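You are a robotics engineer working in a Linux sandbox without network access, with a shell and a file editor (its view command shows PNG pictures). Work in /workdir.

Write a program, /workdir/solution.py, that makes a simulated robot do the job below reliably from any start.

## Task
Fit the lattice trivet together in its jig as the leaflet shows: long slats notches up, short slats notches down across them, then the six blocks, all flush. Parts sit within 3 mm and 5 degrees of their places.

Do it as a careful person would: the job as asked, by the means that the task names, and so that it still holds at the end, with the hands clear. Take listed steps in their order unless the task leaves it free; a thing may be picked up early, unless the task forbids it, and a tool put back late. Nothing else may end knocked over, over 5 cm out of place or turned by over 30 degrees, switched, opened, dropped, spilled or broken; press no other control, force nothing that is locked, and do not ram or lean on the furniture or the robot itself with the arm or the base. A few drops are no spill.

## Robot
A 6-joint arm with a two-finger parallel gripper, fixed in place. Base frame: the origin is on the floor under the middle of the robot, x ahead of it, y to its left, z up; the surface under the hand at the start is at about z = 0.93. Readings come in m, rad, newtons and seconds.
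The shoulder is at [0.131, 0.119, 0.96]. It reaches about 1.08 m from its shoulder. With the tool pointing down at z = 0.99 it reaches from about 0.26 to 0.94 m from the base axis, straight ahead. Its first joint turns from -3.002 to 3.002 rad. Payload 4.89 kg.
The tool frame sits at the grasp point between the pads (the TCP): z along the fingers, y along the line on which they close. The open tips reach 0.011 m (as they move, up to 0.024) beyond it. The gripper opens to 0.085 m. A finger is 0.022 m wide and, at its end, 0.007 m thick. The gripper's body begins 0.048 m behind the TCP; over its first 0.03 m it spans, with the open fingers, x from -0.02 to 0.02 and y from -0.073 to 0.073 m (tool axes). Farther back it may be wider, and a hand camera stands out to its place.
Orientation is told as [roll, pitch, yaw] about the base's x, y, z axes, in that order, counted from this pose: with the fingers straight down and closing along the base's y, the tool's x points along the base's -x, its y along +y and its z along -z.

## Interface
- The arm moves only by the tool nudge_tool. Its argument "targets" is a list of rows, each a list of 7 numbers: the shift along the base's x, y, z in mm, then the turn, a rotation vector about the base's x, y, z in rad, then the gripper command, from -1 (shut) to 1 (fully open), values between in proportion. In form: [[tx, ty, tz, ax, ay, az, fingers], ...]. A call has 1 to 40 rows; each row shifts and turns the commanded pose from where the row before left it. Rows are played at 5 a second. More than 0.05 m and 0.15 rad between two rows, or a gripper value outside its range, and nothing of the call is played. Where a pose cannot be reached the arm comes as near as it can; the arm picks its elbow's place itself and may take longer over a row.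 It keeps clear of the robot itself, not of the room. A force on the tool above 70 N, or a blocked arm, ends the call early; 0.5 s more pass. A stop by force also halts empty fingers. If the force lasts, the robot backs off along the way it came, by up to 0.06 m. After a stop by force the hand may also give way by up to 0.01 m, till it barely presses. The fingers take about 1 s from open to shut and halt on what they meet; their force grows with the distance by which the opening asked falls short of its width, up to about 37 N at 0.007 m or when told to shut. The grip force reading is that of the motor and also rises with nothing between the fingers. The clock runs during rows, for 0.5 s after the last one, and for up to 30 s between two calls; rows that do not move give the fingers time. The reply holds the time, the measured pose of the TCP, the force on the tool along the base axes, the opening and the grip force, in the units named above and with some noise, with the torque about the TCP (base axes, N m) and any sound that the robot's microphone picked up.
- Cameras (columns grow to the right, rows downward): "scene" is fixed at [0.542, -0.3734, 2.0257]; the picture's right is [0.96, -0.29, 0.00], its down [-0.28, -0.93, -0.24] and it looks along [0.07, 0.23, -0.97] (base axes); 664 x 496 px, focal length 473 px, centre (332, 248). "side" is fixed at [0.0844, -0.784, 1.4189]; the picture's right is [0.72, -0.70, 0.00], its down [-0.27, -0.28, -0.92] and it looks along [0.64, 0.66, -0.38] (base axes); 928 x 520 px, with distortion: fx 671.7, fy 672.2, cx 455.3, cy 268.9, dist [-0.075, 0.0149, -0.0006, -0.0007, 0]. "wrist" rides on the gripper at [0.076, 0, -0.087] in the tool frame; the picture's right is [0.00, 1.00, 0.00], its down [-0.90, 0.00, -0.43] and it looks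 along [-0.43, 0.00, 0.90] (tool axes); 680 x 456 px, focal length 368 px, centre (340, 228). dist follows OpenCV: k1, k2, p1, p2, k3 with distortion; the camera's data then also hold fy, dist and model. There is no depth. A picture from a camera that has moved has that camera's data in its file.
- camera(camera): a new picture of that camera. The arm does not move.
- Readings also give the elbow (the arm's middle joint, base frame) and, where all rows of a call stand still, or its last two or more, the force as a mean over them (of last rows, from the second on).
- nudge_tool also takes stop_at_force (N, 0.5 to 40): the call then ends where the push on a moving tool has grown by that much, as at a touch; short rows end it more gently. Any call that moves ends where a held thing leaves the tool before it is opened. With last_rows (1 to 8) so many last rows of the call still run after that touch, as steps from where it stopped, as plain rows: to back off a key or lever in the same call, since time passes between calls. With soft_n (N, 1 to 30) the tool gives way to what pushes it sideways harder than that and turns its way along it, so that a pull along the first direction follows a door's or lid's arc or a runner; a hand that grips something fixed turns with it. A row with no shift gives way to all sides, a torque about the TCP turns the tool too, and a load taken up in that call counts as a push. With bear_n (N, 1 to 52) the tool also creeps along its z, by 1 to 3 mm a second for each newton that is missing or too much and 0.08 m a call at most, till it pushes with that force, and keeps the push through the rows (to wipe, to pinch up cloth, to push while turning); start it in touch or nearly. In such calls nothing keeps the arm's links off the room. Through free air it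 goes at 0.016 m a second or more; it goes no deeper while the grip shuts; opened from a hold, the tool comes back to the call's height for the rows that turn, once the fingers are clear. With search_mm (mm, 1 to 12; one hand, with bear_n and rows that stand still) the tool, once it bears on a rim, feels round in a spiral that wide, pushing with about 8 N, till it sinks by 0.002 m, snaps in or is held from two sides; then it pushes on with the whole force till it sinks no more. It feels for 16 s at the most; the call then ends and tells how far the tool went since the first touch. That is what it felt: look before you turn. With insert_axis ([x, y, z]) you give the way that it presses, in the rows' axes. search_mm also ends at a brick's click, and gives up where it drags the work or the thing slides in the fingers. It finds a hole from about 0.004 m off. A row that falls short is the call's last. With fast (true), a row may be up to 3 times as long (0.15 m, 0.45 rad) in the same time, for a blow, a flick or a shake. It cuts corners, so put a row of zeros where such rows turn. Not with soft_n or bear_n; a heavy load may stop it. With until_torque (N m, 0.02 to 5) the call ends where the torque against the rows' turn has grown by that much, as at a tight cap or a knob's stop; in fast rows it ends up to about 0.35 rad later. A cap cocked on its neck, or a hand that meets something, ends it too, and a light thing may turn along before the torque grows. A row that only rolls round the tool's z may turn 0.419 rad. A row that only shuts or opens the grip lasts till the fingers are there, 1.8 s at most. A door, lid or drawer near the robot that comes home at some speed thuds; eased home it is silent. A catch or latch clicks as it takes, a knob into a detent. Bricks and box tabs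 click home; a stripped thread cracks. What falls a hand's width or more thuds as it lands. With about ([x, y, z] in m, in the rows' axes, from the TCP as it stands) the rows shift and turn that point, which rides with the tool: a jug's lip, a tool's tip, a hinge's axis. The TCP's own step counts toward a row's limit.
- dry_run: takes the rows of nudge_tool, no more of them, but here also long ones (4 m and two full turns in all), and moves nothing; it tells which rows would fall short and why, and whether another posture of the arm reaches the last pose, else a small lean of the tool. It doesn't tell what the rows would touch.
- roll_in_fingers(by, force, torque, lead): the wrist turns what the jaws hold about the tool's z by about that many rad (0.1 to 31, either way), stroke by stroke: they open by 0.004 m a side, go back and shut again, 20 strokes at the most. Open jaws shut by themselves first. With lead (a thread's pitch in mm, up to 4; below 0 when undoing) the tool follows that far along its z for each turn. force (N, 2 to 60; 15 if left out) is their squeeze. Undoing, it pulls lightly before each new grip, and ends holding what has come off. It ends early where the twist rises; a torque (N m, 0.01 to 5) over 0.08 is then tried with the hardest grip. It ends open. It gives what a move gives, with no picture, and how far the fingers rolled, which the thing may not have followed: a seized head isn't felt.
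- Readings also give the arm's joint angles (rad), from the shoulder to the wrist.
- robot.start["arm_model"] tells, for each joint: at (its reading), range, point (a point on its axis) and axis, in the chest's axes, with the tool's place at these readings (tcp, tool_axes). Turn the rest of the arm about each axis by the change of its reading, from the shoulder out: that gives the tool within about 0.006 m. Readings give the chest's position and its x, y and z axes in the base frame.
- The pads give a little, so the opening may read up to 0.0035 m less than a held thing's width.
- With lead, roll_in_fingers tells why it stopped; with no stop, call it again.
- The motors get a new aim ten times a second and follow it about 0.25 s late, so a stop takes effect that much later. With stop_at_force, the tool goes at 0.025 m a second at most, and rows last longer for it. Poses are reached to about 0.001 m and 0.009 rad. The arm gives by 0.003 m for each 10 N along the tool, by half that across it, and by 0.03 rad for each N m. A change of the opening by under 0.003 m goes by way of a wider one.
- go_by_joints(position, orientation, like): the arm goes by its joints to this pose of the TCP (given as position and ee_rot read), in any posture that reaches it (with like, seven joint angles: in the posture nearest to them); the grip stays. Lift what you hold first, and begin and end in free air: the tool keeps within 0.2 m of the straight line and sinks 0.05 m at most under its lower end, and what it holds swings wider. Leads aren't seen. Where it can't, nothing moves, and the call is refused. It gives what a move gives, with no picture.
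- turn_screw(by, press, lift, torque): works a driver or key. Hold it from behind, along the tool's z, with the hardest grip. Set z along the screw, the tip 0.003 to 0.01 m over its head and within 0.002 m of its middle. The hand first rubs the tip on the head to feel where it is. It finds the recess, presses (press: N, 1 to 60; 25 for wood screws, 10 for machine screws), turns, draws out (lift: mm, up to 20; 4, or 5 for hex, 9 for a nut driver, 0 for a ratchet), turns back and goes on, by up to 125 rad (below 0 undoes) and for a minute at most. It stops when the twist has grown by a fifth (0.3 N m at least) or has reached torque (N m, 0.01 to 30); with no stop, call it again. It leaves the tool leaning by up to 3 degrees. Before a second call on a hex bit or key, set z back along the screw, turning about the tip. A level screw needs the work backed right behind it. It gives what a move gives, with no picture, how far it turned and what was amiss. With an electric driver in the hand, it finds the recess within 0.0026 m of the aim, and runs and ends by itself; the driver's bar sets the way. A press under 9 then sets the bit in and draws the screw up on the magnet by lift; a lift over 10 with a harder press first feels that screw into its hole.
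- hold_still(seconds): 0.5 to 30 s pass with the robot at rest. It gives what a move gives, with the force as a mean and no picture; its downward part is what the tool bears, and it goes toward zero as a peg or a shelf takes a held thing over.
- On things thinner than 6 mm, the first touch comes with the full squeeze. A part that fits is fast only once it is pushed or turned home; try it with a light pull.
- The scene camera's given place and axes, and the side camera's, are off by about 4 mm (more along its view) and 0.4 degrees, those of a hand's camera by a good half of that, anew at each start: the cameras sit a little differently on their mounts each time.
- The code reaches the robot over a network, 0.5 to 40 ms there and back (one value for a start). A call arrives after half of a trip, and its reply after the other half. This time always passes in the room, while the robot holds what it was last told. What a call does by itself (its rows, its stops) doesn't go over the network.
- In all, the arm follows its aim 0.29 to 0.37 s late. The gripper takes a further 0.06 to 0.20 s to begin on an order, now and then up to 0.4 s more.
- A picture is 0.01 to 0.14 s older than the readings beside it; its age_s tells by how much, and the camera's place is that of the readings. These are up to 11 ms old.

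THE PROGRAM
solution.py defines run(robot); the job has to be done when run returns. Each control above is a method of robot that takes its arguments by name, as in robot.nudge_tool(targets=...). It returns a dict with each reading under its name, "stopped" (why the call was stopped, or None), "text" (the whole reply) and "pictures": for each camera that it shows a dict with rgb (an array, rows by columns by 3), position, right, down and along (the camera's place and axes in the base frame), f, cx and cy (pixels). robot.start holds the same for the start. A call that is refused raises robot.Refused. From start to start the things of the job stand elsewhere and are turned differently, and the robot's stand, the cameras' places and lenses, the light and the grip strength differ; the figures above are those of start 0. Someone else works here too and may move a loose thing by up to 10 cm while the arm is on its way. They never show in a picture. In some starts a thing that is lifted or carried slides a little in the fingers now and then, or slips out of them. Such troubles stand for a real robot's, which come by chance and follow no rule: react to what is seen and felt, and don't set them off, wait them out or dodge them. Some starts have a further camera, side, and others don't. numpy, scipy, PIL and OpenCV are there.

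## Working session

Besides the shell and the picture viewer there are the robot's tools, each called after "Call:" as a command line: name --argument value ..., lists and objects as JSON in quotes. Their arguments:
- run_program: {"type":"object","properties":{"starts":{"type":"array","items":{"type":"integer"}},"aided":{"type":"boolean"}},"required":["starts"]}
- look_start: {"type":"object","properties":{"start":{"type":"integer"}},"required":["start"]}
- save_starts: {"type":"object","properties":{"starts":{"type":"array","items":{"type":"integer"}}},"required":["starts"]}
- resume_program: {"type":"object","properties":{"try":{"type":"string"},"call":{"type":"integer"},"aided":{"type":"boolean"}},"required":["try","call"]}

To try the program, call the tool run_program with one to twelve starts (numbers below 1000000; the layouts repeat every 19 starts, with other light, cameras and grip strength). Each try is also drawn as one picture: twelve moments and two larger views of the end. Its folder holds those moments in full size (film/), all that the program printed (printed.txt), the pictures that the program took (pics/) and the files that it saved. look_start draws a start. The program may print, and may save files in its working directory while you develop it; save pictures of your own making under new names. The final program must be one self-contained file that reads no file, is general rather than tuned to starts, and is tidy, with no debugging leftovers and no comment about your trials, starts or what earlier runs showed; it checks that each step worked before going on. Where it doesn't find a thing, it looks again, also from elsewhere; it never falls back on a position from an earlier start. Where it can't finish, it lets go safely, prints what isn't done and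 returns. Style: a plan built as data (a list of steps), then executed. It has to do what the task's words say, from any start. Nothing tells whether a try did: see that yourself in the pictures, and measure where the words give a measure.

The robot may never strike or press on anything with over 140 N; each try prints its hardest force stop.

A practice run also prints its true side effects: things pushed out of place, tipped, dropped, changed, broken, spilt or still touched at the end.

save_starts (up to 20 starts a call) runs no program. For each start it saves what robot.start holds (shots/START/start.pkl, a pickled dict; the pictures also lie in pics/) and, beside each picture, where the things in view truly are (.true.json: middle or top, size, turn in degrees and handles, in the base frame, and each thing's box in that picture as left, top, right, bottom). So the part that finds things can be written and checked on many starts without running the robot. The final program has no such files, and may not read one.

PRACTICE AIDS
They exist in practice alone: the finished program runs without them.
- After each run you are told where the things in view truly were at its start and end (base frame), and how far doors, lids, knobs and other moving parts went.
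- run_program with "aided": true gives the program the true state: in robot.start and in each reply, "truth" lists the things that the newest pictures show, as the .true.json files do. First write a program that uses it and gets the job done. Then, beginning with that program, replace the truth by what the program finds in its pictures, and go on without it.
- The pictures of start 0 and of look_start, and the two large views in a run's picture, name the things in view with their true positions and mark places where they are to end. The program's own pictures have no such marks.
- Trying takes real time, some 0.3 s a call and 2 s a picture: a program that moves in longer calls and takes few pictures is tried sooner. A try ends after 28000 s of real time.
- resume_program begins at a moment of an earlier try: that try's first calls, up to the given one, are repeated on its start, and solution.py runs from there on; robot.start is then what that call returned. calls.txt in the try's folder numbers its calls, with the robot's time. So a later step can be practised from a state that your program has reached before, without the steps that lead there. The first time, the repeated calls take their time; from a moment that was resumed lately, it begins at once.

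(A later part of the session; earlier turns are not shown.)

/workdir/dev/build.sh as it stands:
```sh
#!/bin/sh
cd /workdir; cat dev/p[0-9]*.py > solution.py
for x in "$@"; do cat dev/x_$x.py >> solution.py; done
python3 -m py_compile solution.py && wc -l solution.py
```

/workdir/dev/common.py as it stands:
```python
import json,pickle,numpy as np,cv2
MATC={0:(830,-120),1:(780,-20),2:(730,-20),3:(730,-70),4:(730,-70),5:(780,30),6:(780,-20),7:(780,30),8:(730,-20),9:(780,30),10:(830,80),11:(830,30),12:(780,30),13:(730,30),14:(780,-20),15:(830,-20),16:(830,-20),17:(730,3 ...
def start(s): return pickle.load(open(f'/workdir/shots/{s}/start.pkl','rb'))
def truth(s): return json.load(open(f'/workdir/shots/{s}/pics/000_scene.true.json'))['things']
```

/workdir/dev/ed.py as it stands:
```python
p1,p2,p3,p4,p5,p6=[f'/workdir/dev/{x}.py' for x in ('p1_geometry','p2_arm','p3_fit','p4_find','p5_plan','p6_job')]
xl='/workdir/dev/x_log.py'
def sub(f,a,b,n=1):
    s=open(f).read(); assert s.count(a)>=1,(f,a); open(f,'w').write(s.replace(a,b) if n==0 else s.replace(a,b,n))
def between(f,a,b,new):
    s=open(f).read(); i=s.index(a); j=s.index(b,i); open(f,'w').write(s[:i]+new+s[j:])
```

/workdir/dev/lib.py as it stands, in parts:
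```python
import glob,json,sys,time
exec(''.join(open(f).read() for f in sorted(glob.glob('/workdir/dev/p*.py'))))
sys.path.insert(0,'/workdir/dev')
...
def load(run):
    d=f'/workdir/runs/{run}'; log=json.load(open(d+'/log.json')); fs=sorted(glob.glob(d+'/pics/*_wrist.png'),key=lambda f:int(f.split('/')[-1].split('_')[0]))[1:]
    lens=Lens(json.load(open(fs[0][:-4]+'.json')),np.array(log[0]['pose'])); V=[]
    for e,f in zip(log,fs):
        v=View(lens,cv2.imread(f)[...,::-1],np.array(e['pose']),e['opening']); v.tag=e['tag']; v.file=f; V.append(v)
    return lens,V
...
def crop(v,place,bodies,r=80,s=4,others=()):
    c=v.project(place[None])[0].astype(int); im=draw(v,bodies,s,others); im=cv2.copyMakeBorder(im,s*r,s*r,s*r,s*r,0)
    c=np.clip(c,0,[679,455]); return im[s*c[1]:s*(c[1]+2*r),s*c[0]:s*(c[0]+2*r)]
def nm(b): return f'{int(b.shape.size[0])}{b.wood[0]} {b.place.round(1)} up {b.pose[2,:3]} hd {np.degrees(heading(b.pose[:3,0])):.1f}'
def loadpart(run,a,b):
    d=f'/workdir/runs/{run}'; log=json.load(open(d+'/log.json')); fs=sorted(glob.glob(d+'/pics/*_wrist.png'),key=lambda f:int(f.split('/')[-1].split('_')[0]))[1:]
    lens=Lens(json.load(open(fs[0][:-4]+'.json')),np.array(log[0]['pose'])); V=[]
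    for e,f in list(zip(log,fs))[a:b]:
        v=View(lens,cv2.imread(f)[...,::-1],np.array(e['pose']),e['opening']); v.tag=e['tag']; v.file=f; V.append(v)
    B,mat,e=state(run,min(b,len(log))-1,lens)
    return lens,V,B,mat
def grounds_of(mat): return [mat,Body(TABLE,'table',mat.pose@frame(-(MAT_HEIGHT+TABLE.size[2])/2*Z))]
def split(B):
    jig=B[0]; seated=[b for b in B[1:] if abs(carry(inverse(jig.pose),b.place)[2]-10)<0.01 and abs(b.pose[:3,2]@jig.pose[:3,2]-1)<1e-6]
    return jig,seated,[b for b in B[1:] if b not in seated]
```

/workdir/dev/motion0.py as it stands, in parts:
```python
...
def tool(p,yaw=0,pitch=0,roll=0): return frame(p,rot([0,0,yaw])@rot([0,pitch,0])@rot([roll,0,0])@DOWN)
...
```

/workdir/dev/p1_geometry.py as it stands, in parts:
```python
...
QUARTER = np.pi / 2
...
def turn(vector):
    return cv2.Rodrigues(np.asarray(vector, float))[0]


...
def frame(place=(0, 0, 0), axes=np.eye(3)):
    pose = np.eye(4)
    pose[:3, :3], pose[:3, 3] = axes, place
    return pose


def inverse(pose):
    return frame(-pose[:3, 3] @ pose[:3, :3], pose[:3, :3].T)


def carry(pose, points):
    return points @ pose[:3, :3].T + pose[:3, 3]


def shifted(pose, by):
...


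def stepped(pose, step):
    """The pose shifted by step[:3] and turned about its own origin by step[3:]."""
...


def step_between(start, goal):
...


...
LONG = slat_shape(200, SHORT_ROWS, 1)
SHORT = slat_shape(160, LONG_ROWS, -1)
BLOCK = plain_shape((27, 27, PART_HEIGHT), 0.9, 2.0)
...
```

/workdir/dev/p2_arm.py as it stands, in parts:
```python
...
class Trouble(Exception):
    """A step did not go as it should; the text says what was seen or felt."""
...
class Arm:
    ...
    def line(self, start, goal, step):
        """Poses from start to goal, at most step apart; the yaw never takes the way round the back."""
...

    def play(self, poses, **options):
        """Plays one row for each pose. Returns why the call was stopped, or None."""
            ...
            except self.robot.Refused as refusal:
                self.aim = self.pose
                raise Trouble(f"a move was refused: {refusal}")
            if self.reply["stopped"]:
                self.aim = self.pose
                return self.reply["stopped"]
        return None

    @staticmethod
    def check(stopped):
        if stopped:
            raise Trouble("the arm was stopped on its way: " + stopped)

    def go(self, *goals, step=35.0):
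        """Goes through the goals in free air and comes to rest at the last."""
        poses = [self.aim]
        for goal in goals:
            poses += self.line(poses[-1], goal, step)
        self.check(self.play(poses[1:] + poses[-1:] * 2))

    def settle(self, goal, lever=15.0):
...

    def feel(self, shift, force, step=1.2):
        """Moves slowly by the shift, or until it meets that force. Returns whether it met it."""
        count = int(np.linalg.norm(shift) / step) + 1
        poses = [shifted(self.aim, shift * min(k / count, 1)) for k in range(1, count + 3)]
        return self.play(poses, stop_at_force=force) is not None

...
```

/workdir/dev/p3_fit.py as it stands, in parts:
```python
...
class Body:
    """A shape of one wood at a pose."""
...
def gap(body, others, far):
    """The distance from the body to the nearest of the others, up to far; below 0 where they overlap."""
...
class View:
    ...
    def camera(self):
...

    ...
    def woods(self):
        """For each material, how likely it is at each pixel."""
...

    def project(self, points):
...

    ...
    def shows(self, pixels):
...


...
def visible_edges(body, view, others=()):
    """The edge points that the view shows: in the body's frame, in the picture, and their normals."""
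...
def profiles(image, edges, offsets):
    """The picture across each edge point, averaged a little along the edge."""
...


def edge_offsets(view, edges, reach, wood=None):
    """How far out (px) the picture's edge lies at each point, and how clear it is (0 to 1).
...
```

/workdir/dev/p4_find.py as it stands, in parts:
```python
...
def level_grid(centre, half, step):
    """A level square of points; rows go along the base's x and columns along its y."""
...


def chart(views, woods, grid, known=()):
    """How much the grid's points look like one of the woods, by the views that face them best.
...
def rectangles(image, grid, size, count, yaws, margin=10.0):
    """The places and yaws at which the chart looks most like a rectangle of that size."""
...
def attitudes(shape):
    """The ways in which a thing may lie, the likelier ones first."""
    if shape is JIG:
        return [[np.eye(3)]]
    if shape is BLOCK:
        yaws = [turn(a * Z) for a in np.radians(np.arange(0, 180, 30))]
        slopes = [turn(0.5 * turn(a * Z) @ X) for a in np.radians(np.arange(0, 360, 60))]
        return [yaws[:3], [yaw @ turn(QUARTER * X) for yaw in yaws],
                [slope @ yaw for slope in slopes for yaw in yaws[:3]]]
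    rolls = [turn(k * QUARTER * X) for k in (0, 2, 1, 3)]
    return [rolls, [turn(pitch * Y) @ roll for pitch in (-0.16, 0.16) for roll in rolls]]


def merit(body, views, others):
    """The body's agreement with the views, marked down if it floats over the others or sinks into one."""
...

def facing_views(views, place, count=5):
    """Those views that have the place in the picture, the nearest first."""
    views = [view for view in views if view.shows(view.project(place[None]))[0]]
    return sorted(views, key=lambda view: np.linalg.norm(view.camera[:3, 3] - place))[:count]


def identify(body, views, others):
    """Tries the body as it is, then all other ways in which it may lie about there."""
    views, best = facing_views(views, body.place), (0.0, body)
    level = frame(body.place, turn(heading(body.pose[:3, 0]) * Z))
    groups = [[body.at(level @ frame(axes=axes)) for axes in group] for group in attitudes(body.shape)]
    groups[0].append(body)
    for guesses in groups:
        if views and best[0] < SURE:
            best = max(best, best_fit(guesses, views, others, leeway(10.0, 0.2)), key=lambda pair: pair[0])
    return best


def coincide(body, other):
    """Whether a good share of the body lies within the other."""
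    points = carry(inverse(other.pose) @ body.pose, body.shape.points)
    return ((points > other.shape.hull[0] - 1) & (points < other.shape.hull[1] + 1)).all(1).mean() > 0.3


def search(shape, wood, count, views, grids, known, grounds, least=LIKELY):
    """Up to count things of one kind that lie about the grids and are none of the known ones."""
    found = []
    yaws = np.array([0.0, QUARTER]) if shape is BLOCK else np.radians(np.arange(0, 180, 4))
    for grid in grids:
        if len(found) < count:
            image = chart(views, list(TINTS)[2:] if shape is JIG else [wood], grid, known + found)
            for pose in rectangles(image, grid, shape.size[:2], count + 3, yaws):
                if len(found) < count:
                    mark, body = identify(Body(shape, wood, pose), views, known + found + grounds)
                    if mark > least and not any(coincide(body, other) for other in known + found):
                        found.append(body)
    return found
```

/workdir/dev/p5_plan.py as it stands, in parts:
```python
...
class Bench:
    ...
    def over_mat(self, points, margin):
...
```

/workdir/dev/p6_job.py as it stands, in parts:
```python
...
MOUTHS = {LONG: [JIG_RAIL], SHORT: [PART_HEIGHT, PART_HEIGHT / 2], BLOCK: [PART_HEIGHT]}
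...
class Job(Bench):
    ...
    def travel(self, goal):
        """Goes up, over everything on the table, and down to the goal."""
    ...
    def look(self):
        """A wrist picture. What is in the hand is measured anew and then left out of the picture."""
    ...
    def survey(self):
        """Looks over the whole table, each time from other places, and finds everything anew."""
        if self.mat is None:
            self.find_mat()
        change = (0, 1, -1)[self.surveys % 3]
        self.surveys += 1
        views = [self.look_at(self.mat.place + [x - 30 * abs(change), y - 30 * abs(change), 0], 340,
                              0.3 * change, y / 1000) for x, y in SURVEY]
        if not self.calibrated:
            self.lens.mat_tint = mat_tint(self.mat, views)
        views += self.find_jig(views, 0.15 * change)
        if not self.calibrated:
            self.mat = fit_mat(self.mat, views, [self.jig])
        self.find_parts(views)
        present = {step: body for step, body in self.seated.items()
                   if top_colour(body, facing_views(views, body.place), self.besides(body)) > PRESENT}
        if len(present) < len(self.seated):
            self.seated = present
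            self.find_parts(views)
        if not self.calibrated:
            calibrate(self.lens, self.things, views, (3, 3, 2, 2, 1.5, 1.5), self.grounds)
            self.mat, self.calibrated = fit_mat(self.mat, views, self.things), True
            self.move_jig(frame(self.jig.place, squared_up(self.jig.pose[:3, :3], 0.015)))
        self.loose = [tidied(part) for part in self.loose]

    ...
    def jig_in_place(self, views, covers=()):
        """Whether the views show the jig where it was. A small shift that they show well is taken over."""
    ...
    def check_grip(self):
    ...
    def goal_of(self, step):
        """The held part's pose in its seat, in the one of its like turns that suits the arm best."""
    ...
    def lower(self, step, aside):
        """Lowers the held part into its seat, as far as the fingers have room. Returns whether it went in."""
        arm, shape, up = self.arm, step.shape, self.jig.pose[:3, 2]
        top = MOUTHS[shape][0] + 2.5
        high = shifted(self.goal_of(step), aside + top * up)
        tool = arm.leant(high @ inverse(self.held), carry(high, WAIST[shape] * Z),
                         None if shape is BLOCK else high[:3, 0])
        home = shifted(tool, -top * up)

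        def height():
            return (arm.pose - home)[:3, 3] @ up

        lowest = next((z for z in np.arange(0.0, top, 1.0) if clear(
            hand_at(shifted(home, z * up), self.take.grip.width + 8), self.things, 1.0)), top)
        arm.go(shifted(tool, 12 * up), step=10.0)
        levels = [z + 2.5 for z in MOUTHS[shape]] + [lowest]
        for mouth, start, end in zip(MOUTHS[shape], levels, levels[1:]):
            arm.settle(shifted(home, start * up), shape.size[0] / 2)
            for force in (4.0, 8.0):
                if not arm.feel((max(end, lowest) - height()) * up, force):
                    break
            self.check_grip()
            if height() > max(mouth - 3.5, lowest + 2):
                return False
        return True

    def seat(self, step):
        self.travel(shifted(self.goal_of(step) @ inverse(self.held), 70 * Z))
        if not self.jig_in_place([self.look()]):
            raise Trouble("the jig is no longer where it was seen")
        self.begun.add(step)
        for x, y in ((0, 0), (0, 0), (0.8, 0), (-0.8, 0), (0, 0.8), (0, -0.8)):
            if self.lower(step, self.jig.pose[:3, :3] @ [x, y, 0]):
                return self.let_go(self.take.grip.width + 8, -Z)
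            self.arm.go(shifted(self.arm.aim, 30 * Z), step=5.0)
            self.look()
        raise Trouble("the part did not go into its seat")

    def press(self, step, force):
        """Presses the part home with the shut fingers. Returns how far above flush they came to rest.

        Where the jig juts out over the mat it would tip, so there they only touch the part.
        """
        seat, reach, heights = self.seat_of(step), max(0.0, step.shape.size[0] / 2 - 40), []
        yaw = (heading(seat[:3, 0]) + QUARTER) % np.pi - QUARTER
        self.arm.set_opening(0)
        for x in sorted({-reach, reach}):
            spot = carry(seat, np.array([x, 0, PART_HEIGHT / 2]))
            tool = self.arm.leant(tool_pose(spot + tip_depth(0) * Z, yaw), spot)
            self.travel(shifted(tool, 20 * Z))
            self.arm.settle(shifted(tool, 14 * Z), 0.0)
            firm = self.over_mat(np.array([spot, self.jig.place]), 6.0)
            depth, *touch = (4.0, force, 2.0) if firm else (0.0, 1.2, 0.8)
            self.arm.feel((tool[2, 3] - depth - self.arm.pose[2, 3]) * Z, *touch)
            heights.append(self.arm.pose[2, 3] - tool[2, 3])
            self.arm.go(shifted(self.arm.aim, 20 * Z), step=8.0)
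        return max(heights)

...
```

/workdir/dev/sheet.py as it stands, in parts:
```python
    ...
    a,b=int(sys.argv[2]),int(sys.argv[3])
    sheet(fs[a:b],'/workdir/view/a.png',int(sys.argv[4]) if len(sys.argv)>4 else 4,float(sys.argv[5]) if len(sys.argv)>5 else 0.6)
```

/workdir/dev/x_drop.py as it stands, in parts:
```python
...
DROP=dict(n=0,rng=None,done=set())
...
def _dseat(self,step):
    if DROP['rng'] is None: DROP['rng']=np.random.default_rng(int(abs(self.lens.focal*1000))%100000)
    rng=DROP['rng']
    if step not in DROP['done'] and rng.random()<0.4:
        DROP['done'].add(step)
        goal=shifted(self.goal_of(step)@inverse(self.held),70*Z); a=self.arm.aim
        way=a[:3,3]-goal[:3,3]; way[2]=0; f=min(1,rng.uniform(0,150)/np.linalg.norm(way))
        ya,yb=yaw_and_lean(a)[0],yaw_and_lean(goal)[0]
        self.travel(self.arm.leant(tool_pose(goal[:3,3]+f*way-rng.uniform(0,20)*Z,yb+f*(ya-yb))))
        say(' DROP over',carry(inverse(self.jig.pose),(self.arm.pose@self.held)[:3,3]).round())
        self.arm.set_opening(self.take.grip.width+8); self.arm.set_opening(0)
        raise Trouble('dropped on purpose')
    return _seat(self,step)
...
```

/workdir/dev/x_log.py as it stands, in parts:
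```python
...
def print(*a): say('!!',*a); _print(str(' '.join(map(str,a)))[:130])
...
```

```bash
cd /workdir && cat > /tmp/e.py <<'E'
import sys; sys.path.insert(0,'/workdir/dev')
from ed import *
between(p4,'def coincide','def search','''def coincide(body, other):
    """Whether a good share of the body lies within the other."""
    inner = body.shape.points - 2 * (body.shape.first + body.shape.second)
    points, boxes = carry(inverse(other.pose) @ body.pose, inner)[:, None], other.shape.boxes
    return ((points > boxes[:, 0] - 1) & (points < boxes[:, 1] + 1)).all(2).any(1).mean() > 0.3


''')
sub(p4,'''    return [rolls, [turn(pitch * Y) @ roll for pitch in (-0.16, 0.16) for roll in rolls]]''',
'''    return [rolls, [turn(pitch * Y) @ roll for pitch in (-0.16, 0.16) for roll in rolls],
            [turn(angle * X) @ roll for angle in (QUARTER / 3, -QUARTER / 3) for roll in rolls],
            [turn(pitch * Y) @ roll for pitch in (-0.4, 0.4) for roll in rolls]]''')
E
python3 /tmp/e.py; cat > dev/t_v.py <<'E'
import sys; sys.path.insert(0,'dev')
from lib import *
for run,i,shape,wood in (('013_start0',38,LONG,'walnut'),('013_start8',139,LONG,'maple'),('013_start8',164,LONG,'maple'),('013_start8',506,LONG,'maple'),('013_start17',656,SHORT,'walnut')):
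    n=len(json.load(open(f'runs/{run}/log.json'))); i=min(i,n)
    lens,V,B,mat=loadpart(run,i-18,i); jig,seated,loose=split(B); known=[jig]+seated
    print(run,len(seated))
    for z in (12,30):
        grid=level_grid(jig.place+z*Z,260,3.0)
        image=chart(V,[wood],grid,known)
        for pose in rectangles(image,grid,shape.size[:2],4,np.radians(np.arange(0,180,4))):
            if abs(carry(inverse(jig.pose),pose[:3,3])[:2]).max()>140: continue
            t=time.time(); m,b=identify(Body(shape,wood,pose),V,known+grounds_of(mat))
            print('  ',z,pose[:3,3].round(),round(m,2),nm(b),'gap',round(gap(b,known,4),1),[int(coincide(b,o)) for o in known],round(time.time()-t,1))
E
python3 dev/t_v.py
```

```text
013_start0 0
   12 [ 868. -119.  977.] 0.78 200w [ 865.7 -119.1  982.6] up [ 0.   -0.01  1.  ] hd 7.1 gap -0.1 [0] 0.3
   12 [ 979. -104.  977.] 0.32 200w [ 972.1 -105.7  983.6] up [ 0.02  0.   -1.  ] hd 7.1 gap 0.6 [0] 1.7
   12 [ 757. -128.  977.] 0.19 200w [ 759.8 -131.8  982.2] up [0.01 0.01 1.  ] hd 6.8 gap -0.5 [0] 1.6
   30 [ 865. -119.  995.] 0.78 200w [ 865.7 -119.1  982.6] up [ 0.   -0.01  1.  ] hd 7.1 gap -0.1 [0] 0.3
   30 [ 976. -104.  995.] 0.32 200w [ 972.1 -105.7  983.6] up [ 0.02  0.   -1.  ] hd 7.1 gap 0.6 [0] 1.7
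   30 [ 970. -122.  995.] 0.13 200w [ 979.1 -118.4  979.5] up [ 0.28  0.96 -0.02] hd 170.9 gap -1.6 [0] 1.6
013_start8 2
   12 [752. -16. 976.] 0.59 200m [750.1 -19.  979.6] up [ 0.04 -0.01  1.  ] hd 90.1 gap 0.4 [0, 0, 0] 2.0
   30 [749. -16. 994.] 0.59 200m [750.1 -19.  979.6] up [ 0.04 -0.01  1.  ] hd 90.1 gap 0.4 [0, 0, 0] 2.0
   30 [ 740. -127.  994.] 0.13 200m [ 750.8 -127.4  973.9] up [ 0.48  0.13 -0.87] hd 93.2 gap -5.1 [0, 0, 0] 1.9
   30 [734.  86. 994.] 0.13 200m [736.1  85.8 998.8] up [ 0.26 -0.09  0.96] hd 101.2 gap -1.5 [0, 0, 0] 1.8
013_start8 2
   12 [753. -16. 976.] 0.39 200m [752.5 -18.1 985.9] up [-0.08 -0.24 -0.97] hd 89.5 gap -0.1 [0, 0, 0] 2.0
   12 [ 759. -127.  976.] 0.11 200m [ 755.  -129.7  972. ] up [0.35 0.93 0.15] hd 93.8 gap -3.9 [0, 0, 0] 1.9
   30 [753. -16. 994.] 0.37 200m [752.2 -16.6 994.7] up [-0.    0.12  0.99] hd 90.1 gap 4.0 [0, 0, 0] 1.9
   30 [ 744. -127.  994.] 0.16 200m [ 754.5 -132.6  980.9] up [ 0.3  -0.    0.95] hd 91.5 gap -1.8 [0, 0, 0] 1.9
   30 [ 762. -127.  994.] 0.1 200m [ 752.1 -125.1  997.6] up [-0.24  0.12  0.96] hd 90.2 gap -1.3 [0, 0, 0] 1.9
013_start8 2
   12 [750. -14. 976.] 0.37 200m [751.  -16.9 982.2] up [-0.01 -0.21 -0.98] hd 90.2 gap -0.2 [0, 0, 0] 2.0
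   12 [ 759. -125.  976.] 0.15 200m [ 752.4 -124.4  983.4] up [0.21 0.97 0.14] hd 92.6 gap 2.2 [0, 0, 0] 1.9
   30 [750. -11. 994.] 0.31 200m [750.   -8.1 994.2] up [-0.    0.3   0.95] hd 90.2 gap 4.0 [0, 0, 0] 2.1
   30 [ 744. -122.  994.] 0.15 200m [ 752.4 -124.6  983.2] up [ 0.21 -0.96 -0.17] hd 92.6 gap 1.7 [0, 0, 0] 2.0
   30 [ 762. -122.  994.] 0.17 200m [ 753.2 -124.3  983.3] up [0.21 0.96 0.2 ] hd 93.0 gap 1.6 [0, 0, 0] 1.9
013_start17 5
   12 [698.  67. 977.] 0.14 160w [691.   67.8 989.1] up [0.   0.78 0.63] hd -0.0 gap -0.4 [0, 0, 0, 0, 0, 0] 2.0
   12 [788.  67. 977.] 0.12 160w [784.7  67.4 989.2] up [-0.01  0.77 -0.64] hd 179.9 gap -0.7 [0, 0, 0, 0, 0, 0] 2.0
   12 [698.  49. 977.] 0.06 160w [695.9  57.9 966.8] up [ 0.31  0.94 -0.15] hd 8.7 gap -11.9 [1, 0, 0, 0, 0, 0] 2.1
   12 [698.  85. 977.] 0.13 160w [697.5  77.5 968. ] up [-0.43  0.04  0.9 ] hd 166.3 gap -12.1 [1, 0, 0, 0, 0, 0] 2.0
   30 [719.  64. 995.] 0.69 160w [718.1  67.7 988.9] up [-0.    0.77  0.63] hd -0.0 gap -0.6 [0, 0, 0, 0, 0, 0] 2.1
   30 [758.  82. 995.] 0.11 160w [757.9  67.6 989.1] up [0.   0.77 0.63] hd -0.1 gap -0.6 [0, 0, 0, 0, 0, 0] 2.1
   30 [695.  82. 995.] 0.05 160w [690.   80.3 994. ] up [-0.01  0.01 -1.  ] hd 166.6 gap -1.5 [0, 0, 0, 0, 0, 0] 2.1
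```

```bash
cd /workdir && cat > dev/t_false.py <<'E'
import sys; sys.path.insert(0,'dev')
from lib import *
for run in sys.argv[1:]:
    lens,V,B,mat=loadpart(run,0,19); V=V[:18]; jig,seated,loose=split(B); G=grounds_of(mat)
    T=[];F=[];FB=[]
    for p in loose:
        oth=[b for b in B if b is not p]+G
        T.append(round(merit(p,facing_views(V,p.place),oth),2))
        if p.shape is not BLOCK:
            o=SHORT if p.shape is LONG else LONG
            F.append((int(p.shape.size[0]),round(max(identify(Body(o,p.wood,p.pose@frame(s*X)),V,oth)[0] for s in (-20,20)),2)))
    print(run,'true',np.array(sorted(T)),'false',[(a,float(b)) for a,b in F],flush=True)
E
(python3 dev/t_false.py 013_start3 012_start22 011_start11 & python3 dev/t_false.py 013_start0 012_start9 010_start14; wait)
```

```text
013_start0 true [0.64 0.68 0.7  0.72 0.74 0.76 0.81 0.81 0.81 0.81 0.82 0.82 0.83 0.85 0.87] false [(200, 0.56), (200, 0.5), (200, 0.58), (200, 0.74), (160, 0.23), (160, 0.31), (160, 0.22), (160, 0.38), (160, 0.26)]
013_start3 true [0.67 0.68 0.69 0.71 0.72 0.73 0.74 0.76 0.76 0.78 0.79 0.79 0.81 0.82 0.82] false [(200, 0.65), (200, 0.52), (200, 0.5), (200, 0.68), (160, 0.56), (160, 0.19), (160, 0.17), (160, 0.21), (160, 0.22)]
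012_start9 true [0.65 0.68 0.69 0.69 0.72 0.72 0.74 0.74 0.75 0.75 0.76 0.77 0.78 0.8  0.82] false [(200, 0.55), (200, 0.56), (200, 0.44), (200, 0.56), (160, 0.23), (160, 0.2), (160, 0.32), (160, 0.31), (160, 0.3)]
012_start22 true [0.67 0.69 0.71 0.71 0.73 0.74 0.76 0.77 0.77 0.79 0.8  0.82 0.83 0.85 0.88] false [(200, 0.64), (200, 0.6), (200, 0.48), (200, 0.61), (160, 0.56), (160, 0.19), (160, 0.2), (160, 0.27), (160, 0.25)]
010_start14 true [0.57 0.69 0.72 0.72 0.72 0.75 0.75 0.78 0.78 0.8  0.83 0.84 0.84 0.84 0.85] false [(200, 0.45), (200, 0.67), (200, 0.51), (200, 0.63), (160, 0.21), (160, 0.32), (160, 0.4), (160, 0.22), (160, 0.66)]
011_start11 true [0.68 0.69 0.73 0.74 0.75 0.75 0.79 0.81 0.83 0.84 0.85 0.86 0.87 0.88 0.9 ] false [(200, 0.56), (200, 0.48), (200, 0.62), (200, 0.73), (160, 0.35), (160, 0.42), (160, 0.24), (160, 0.24), (160, 0.22)]
```

```bash
cd /workdir && cat > dev/t_false.py <<'E'
import sys; sys.path.insert(0,'dev')
from lib import *
def detail(body,views,others):
    sums, counts = np.zeros(5), np.zeros(5)
    for view in views:
        edges = visible_edges(body, view, others)
        if len(edges.points):
            offsets, clearness = edge_offsets(view, edges, 2.5)
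            inside = profiles(view.woods[body.wood], edges, np.array([-3.0]))[:, 0]
            marks = clearness * np.exp(-0.5 * (offsets / 0.8) ** 2) * (0.2 + 0.8 * inside)
            sums += np.bincount(edges.groups, marks, 5)
            counts += np.bincount(edges.groups, minlength=5)
    return (sums/(counts+1e-9)).round(2),counts
ims=[]
for run in sys.argv[1:]:
    lens,V,B,mat=loadpart(run,0,19); V=V[:18]; jig,seated,loose=split(B); G=grounds_of(mat)
    for p in loose:
        oth=[b for b in B if b is not p]+G
        if p.shape is SHORT:
            m,b=max((identify(Body(LONG,p.wood,p.pose@frame(s*X)),V,oth) for s in (-20,20)),key=lambda r:r[0])
            if m>0.39:
                fv=facing_views(V,b.place); print(run,round(m,2),nm(b),*detail(b,fv,oth),round(gap(b,oth,4),1)); ims.append(crop(fv[0],b.place,[b],r=140,s=2,others=oth))
cv2.imwrite('view/a.png',np.hstack(ims))
E
python3 dev/t_false.py 013_start3 012_start22 010_start14
```

```text
013_start3 0.56 200w [ 779.  -159.5  951. ] up [-0.   -0.01 -1.  ] hd 168.8 [0.76 0.56 0.51 0.82 0.  ] [923.   9. 123.  44.   0.] -2.8
012_start22 0.56 200w [ 778.8 -158.9  950.3] up [ 0.  0. -1.] hd 168.7 [0.76 0.97 0.48 0.77 0.  ] [893.   4. 125.  33.   0.] -3.0
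010_start14 0.4 200m [ 780.  -270.4  951.1] up [ 0.    0.01 -1.  ] hd 0.0 [0.84 0.76 0.66 0.   0.85] [790.  29.  90.  44.  48.] 0.5
010_start14 0.66 200m [ 780.2 -180.2  950.9] up [ 0. -0. -1.] hd -0.0 [0.79 0.57 0.56 0.   0.77] [838.  20. 114.   1.  55.] 0.3
```

View /workdir/view/a.png

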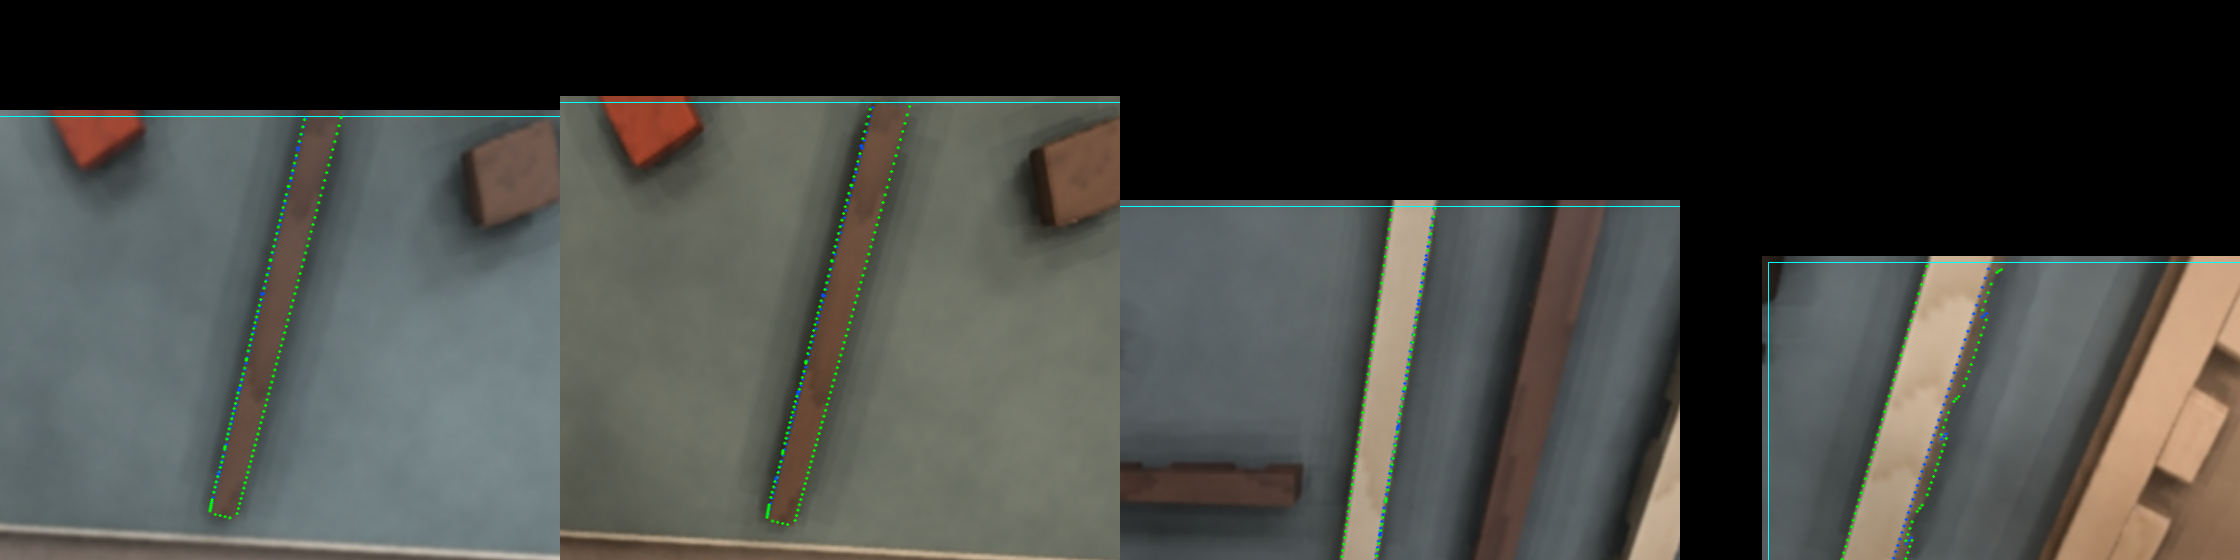

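```bash
cd /workdir && cat > /tmp/e.py <<'E'
import sys; sys.path.insert(0,'/workdir/dev')
from ed import *
between(p4,'def facing_views','def identify','''def facing_views(views, body):
    """The nearest views that show the body's middle, and the nearest that show each of its ends."""
    chosen = []
    for share, count in ((0, 5), (-0.5, 2), (0.5, 2)):
        spot = carry(body.pose, share * body.shape.size * X)
        showing = [view for view in views if view.shows(view.project(spot[None]))[0]]
        chosen += sorted(showing, key=lambda view: np.linalg.norm(view.camera[:3, 3] - spot))[:count]
    return list(dict.fromkeys(chosen))


''')
sub(p4,'facing_views(views, body.place)','facing_views(views, body)')
sub(p6,'facing_views(views, body.place)','facing_views(views, body)')
E
python3 /tmp/e.py; sed -i 's/facing_views(V,b.place)/facing_views(V,b)/' dev/t_false.py; python3 dev/t_false.py 013_start3 012_start22 010_start14 011_start11
```

```text
013_start3 0.56 200w [ 779.  -159.5  951. ] up [-0.   -0.01 -1.  ] hd 168.8 [0.76 0.56 0.51 0.82 0.  ] [923.   9. 123.  44.   0.] -2.8
012_start22 0.53 200w [ 778.8 -158.8  950.4] up [ 0.    0.01 -1.  ] hd 168.7 [0.75 0.7  0.46 0.78 0.  ] [1111.    8.  152.   44.    0.] -3.1
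011_start11 0.42 200w [ 755.2 -278.3  950.5] up [-0.01  0.01 -1.  ] hd 9.1 [0.77 0.74 0.46 0.07 0.81] [802.  18. 111.  22.  64.] -0.9
```

```bash
cd /workdir && cat > /tmp/e.py <<'E'
import sys; sys.path.insert(0,'/workdir/dev')
from ed import *
between(p2,'    def go(self','    def feel','''    def go(self, *goals, step=35.0, **options):
        """Goes through the goals in free air and comes to rest at the last."""
        poses = [self.aim]
        for goal in goals:
            poses += self.line(poses[-1], goal, step)
        self.check(self.play(poses[1:] + poses[-1:] * 2, **options))

    def settle(self, goal, lever=15.0):
        """Goes warily to a goal close by and corrects what the readings show to be left."""
        self.go(goal, step=3.0, stop_at_force=6.0)
        for _ in range(5):
            error = step_between(self.pose, goal)
            if np.hypot(*error[:2]) < 0.55 and abs(error[2]) < 1.2 and abs(error[5]) * lever < 0.45:
                break
            self.check(self.play([stepped(self.aim, 0.7 * error)] * 4))

''')
sub(p2,'''    @staticmethod
    def check(stopped):
        if stopped:
            raise Trouble("the arm was stopped on its way: " + stopped)
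''','''    def check(self, stopped):
        if stopped:
            raise Trouble("the arm was stopped on its way: " + stopped)
''') if False else None
sub(p6,'''        arm.go(shifted(tool, 12 * up), step=10.0)
        levels = [z + 2.5 for z in MOUTHS[shape]] + [lowest]
        for mouth, start, end in zip(MOUTHS[shape], levels, levels[1:]):
            arm.settle(shifted(home, start * up), shape.size[0] / 2)
            for force in (4.0, 8.0):
                if not arm.feel((max(end, lowest) - height()) * up, force):
                    break
            self.check_grip()
            if height() > max(mouth - 3.5, lowest + 2):
                return False
        return True
''','''        arm.go(shifted(home, 45 * up), step=10.0)
        levels = np.maximum([z + 2.5 for z in MOUTHS[shape]] + [0.0], lowest)
        for start, end in zip(levels, levels[1:]):
            arm.settle(shifted(home, start * up), shape.size[0] / 2)
            for force in (4.0, 8.0):
                if not arm.feel((end - height()) * up, force):
                    break
            self.check_grip()
            if height() > end + 2.8:
                return False
        return True
''')
sub(p6,'''            self.travel(shifted(tool, 20 * Z))
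            self.arm.settle(shifted(tool, 14 * Z), 0.0)
''','''            self.travel(shifted(tool, 35 * Z))
            self.arm.settle(shifted(tool, 14 * Z), 0.0)
''')
E
python3 /tmp/e.py; grep -n "def advance" -A 20 dev/p6_job.py
```

```text
327:    def advance(self, step):
328-        """Takes a part for the step and seats it or, if it lies badly, sets it down better.
329-
330-        What lies loose on the jig is in the way and is taken first.
331-        """
332-        if step in self.begun and self.confirm(step):
333-            return
334-        parts = [part for part in self.loose if self.on_jig(part.place)]
335-        parts = parts or [part for part in self.loose if suits(part, step)]
336-        take, axes, next_grip = self.plan_take([self.inspect(self.plan_take(parts)[0])])
337-        self.pick_up(take)
338-        self.begun.discard(step)
339-        if axes is not None or not suits(take.part, step):
340-            return self.set_down(np.eye(3) if axes is None else axes, next_grip)
341-        self.seat(step)
342-        if not self.confirm(step):
343-            raise Trouble("the part is not flush in its seat")
344-
345-    def free_hand(self):
346-        """Sets down what the fingers still hold, as it lay, and opens them."""
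347-        if self.holding:
```

```bash
cd /workdir && cat > /tmp/e.py <<'E'
import sys; sys.path.insert(0,'/workdir/dev')
from ed import *
sub(p2,'stop_at_force=6.0','stop_at_force=10.0')
sub(p6,'''        self.travel(shifted(self.goal_of(step) @ inverse(self.held), 70 * Z))
        if not self.jig_in_place([self.look()]):
            raise Trouble("the jig is no longer where it was seen")
        self.begun.add(step)
''','''        self.begun.add(step)
        self.travel(shifted(self.goal_of(step) @ inverse(self.held), 70 * Z))
        if not self.jig_in_place([self.look()]):
            raise Trouble("the jig is no longer where it was seen")
''')
sub(p6,'''            self.arm.settle(shifted(tool, 14 * Z), 0.0)
            firm = self.over_mat(np.array([spot, self.jig.place]), 6.0)
            depth, *touch = (4.0, force, 2.0) if firm else (0.0, 1.2, 0.8)
            self.arm.feel((tool[2, 3] - depth - self.arm.pose[2, 3]) * Z, *touch)
''','''            if not self.arm.feel(-21 * Z, 4.0, 3.0):
                self.arm.settle(shifted(tool, 14 * Z), 0.0)
                firm = self.over_mat(np.array([spot, self.jig.place]), 6.0)
                depth, *touch = (4.0, force, 2.0) if firm else (0.0, 1.2, 0.8)
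                self.arm.feel((tool[2, 3] - depth - self.arm.pose[2, 3]) * Z, *touch)
''')
sub('/workdir/dev/x_drop.py','''        DROP['done'].add(step)
''','''        DROP['done'].add(step); self.begun.add(step)
''')
E
python3 /tmp/e.py; dev/build.sh log drop; grep -n "def check" -B2 -A4 dev/p2_arm.py
```

```text
1407 solution.py
119-
120-    @staticmethod
121:    def check(stopped):
122-        if stopped:
123-            raise Trouble("the arm was stopped on its way: " + stopped)
124-
125-    def go(self, *goals, step=35.0, **options):
```

```bash
cd /workdir && dev/build.sh log
```

```text
1389 solution.py
```

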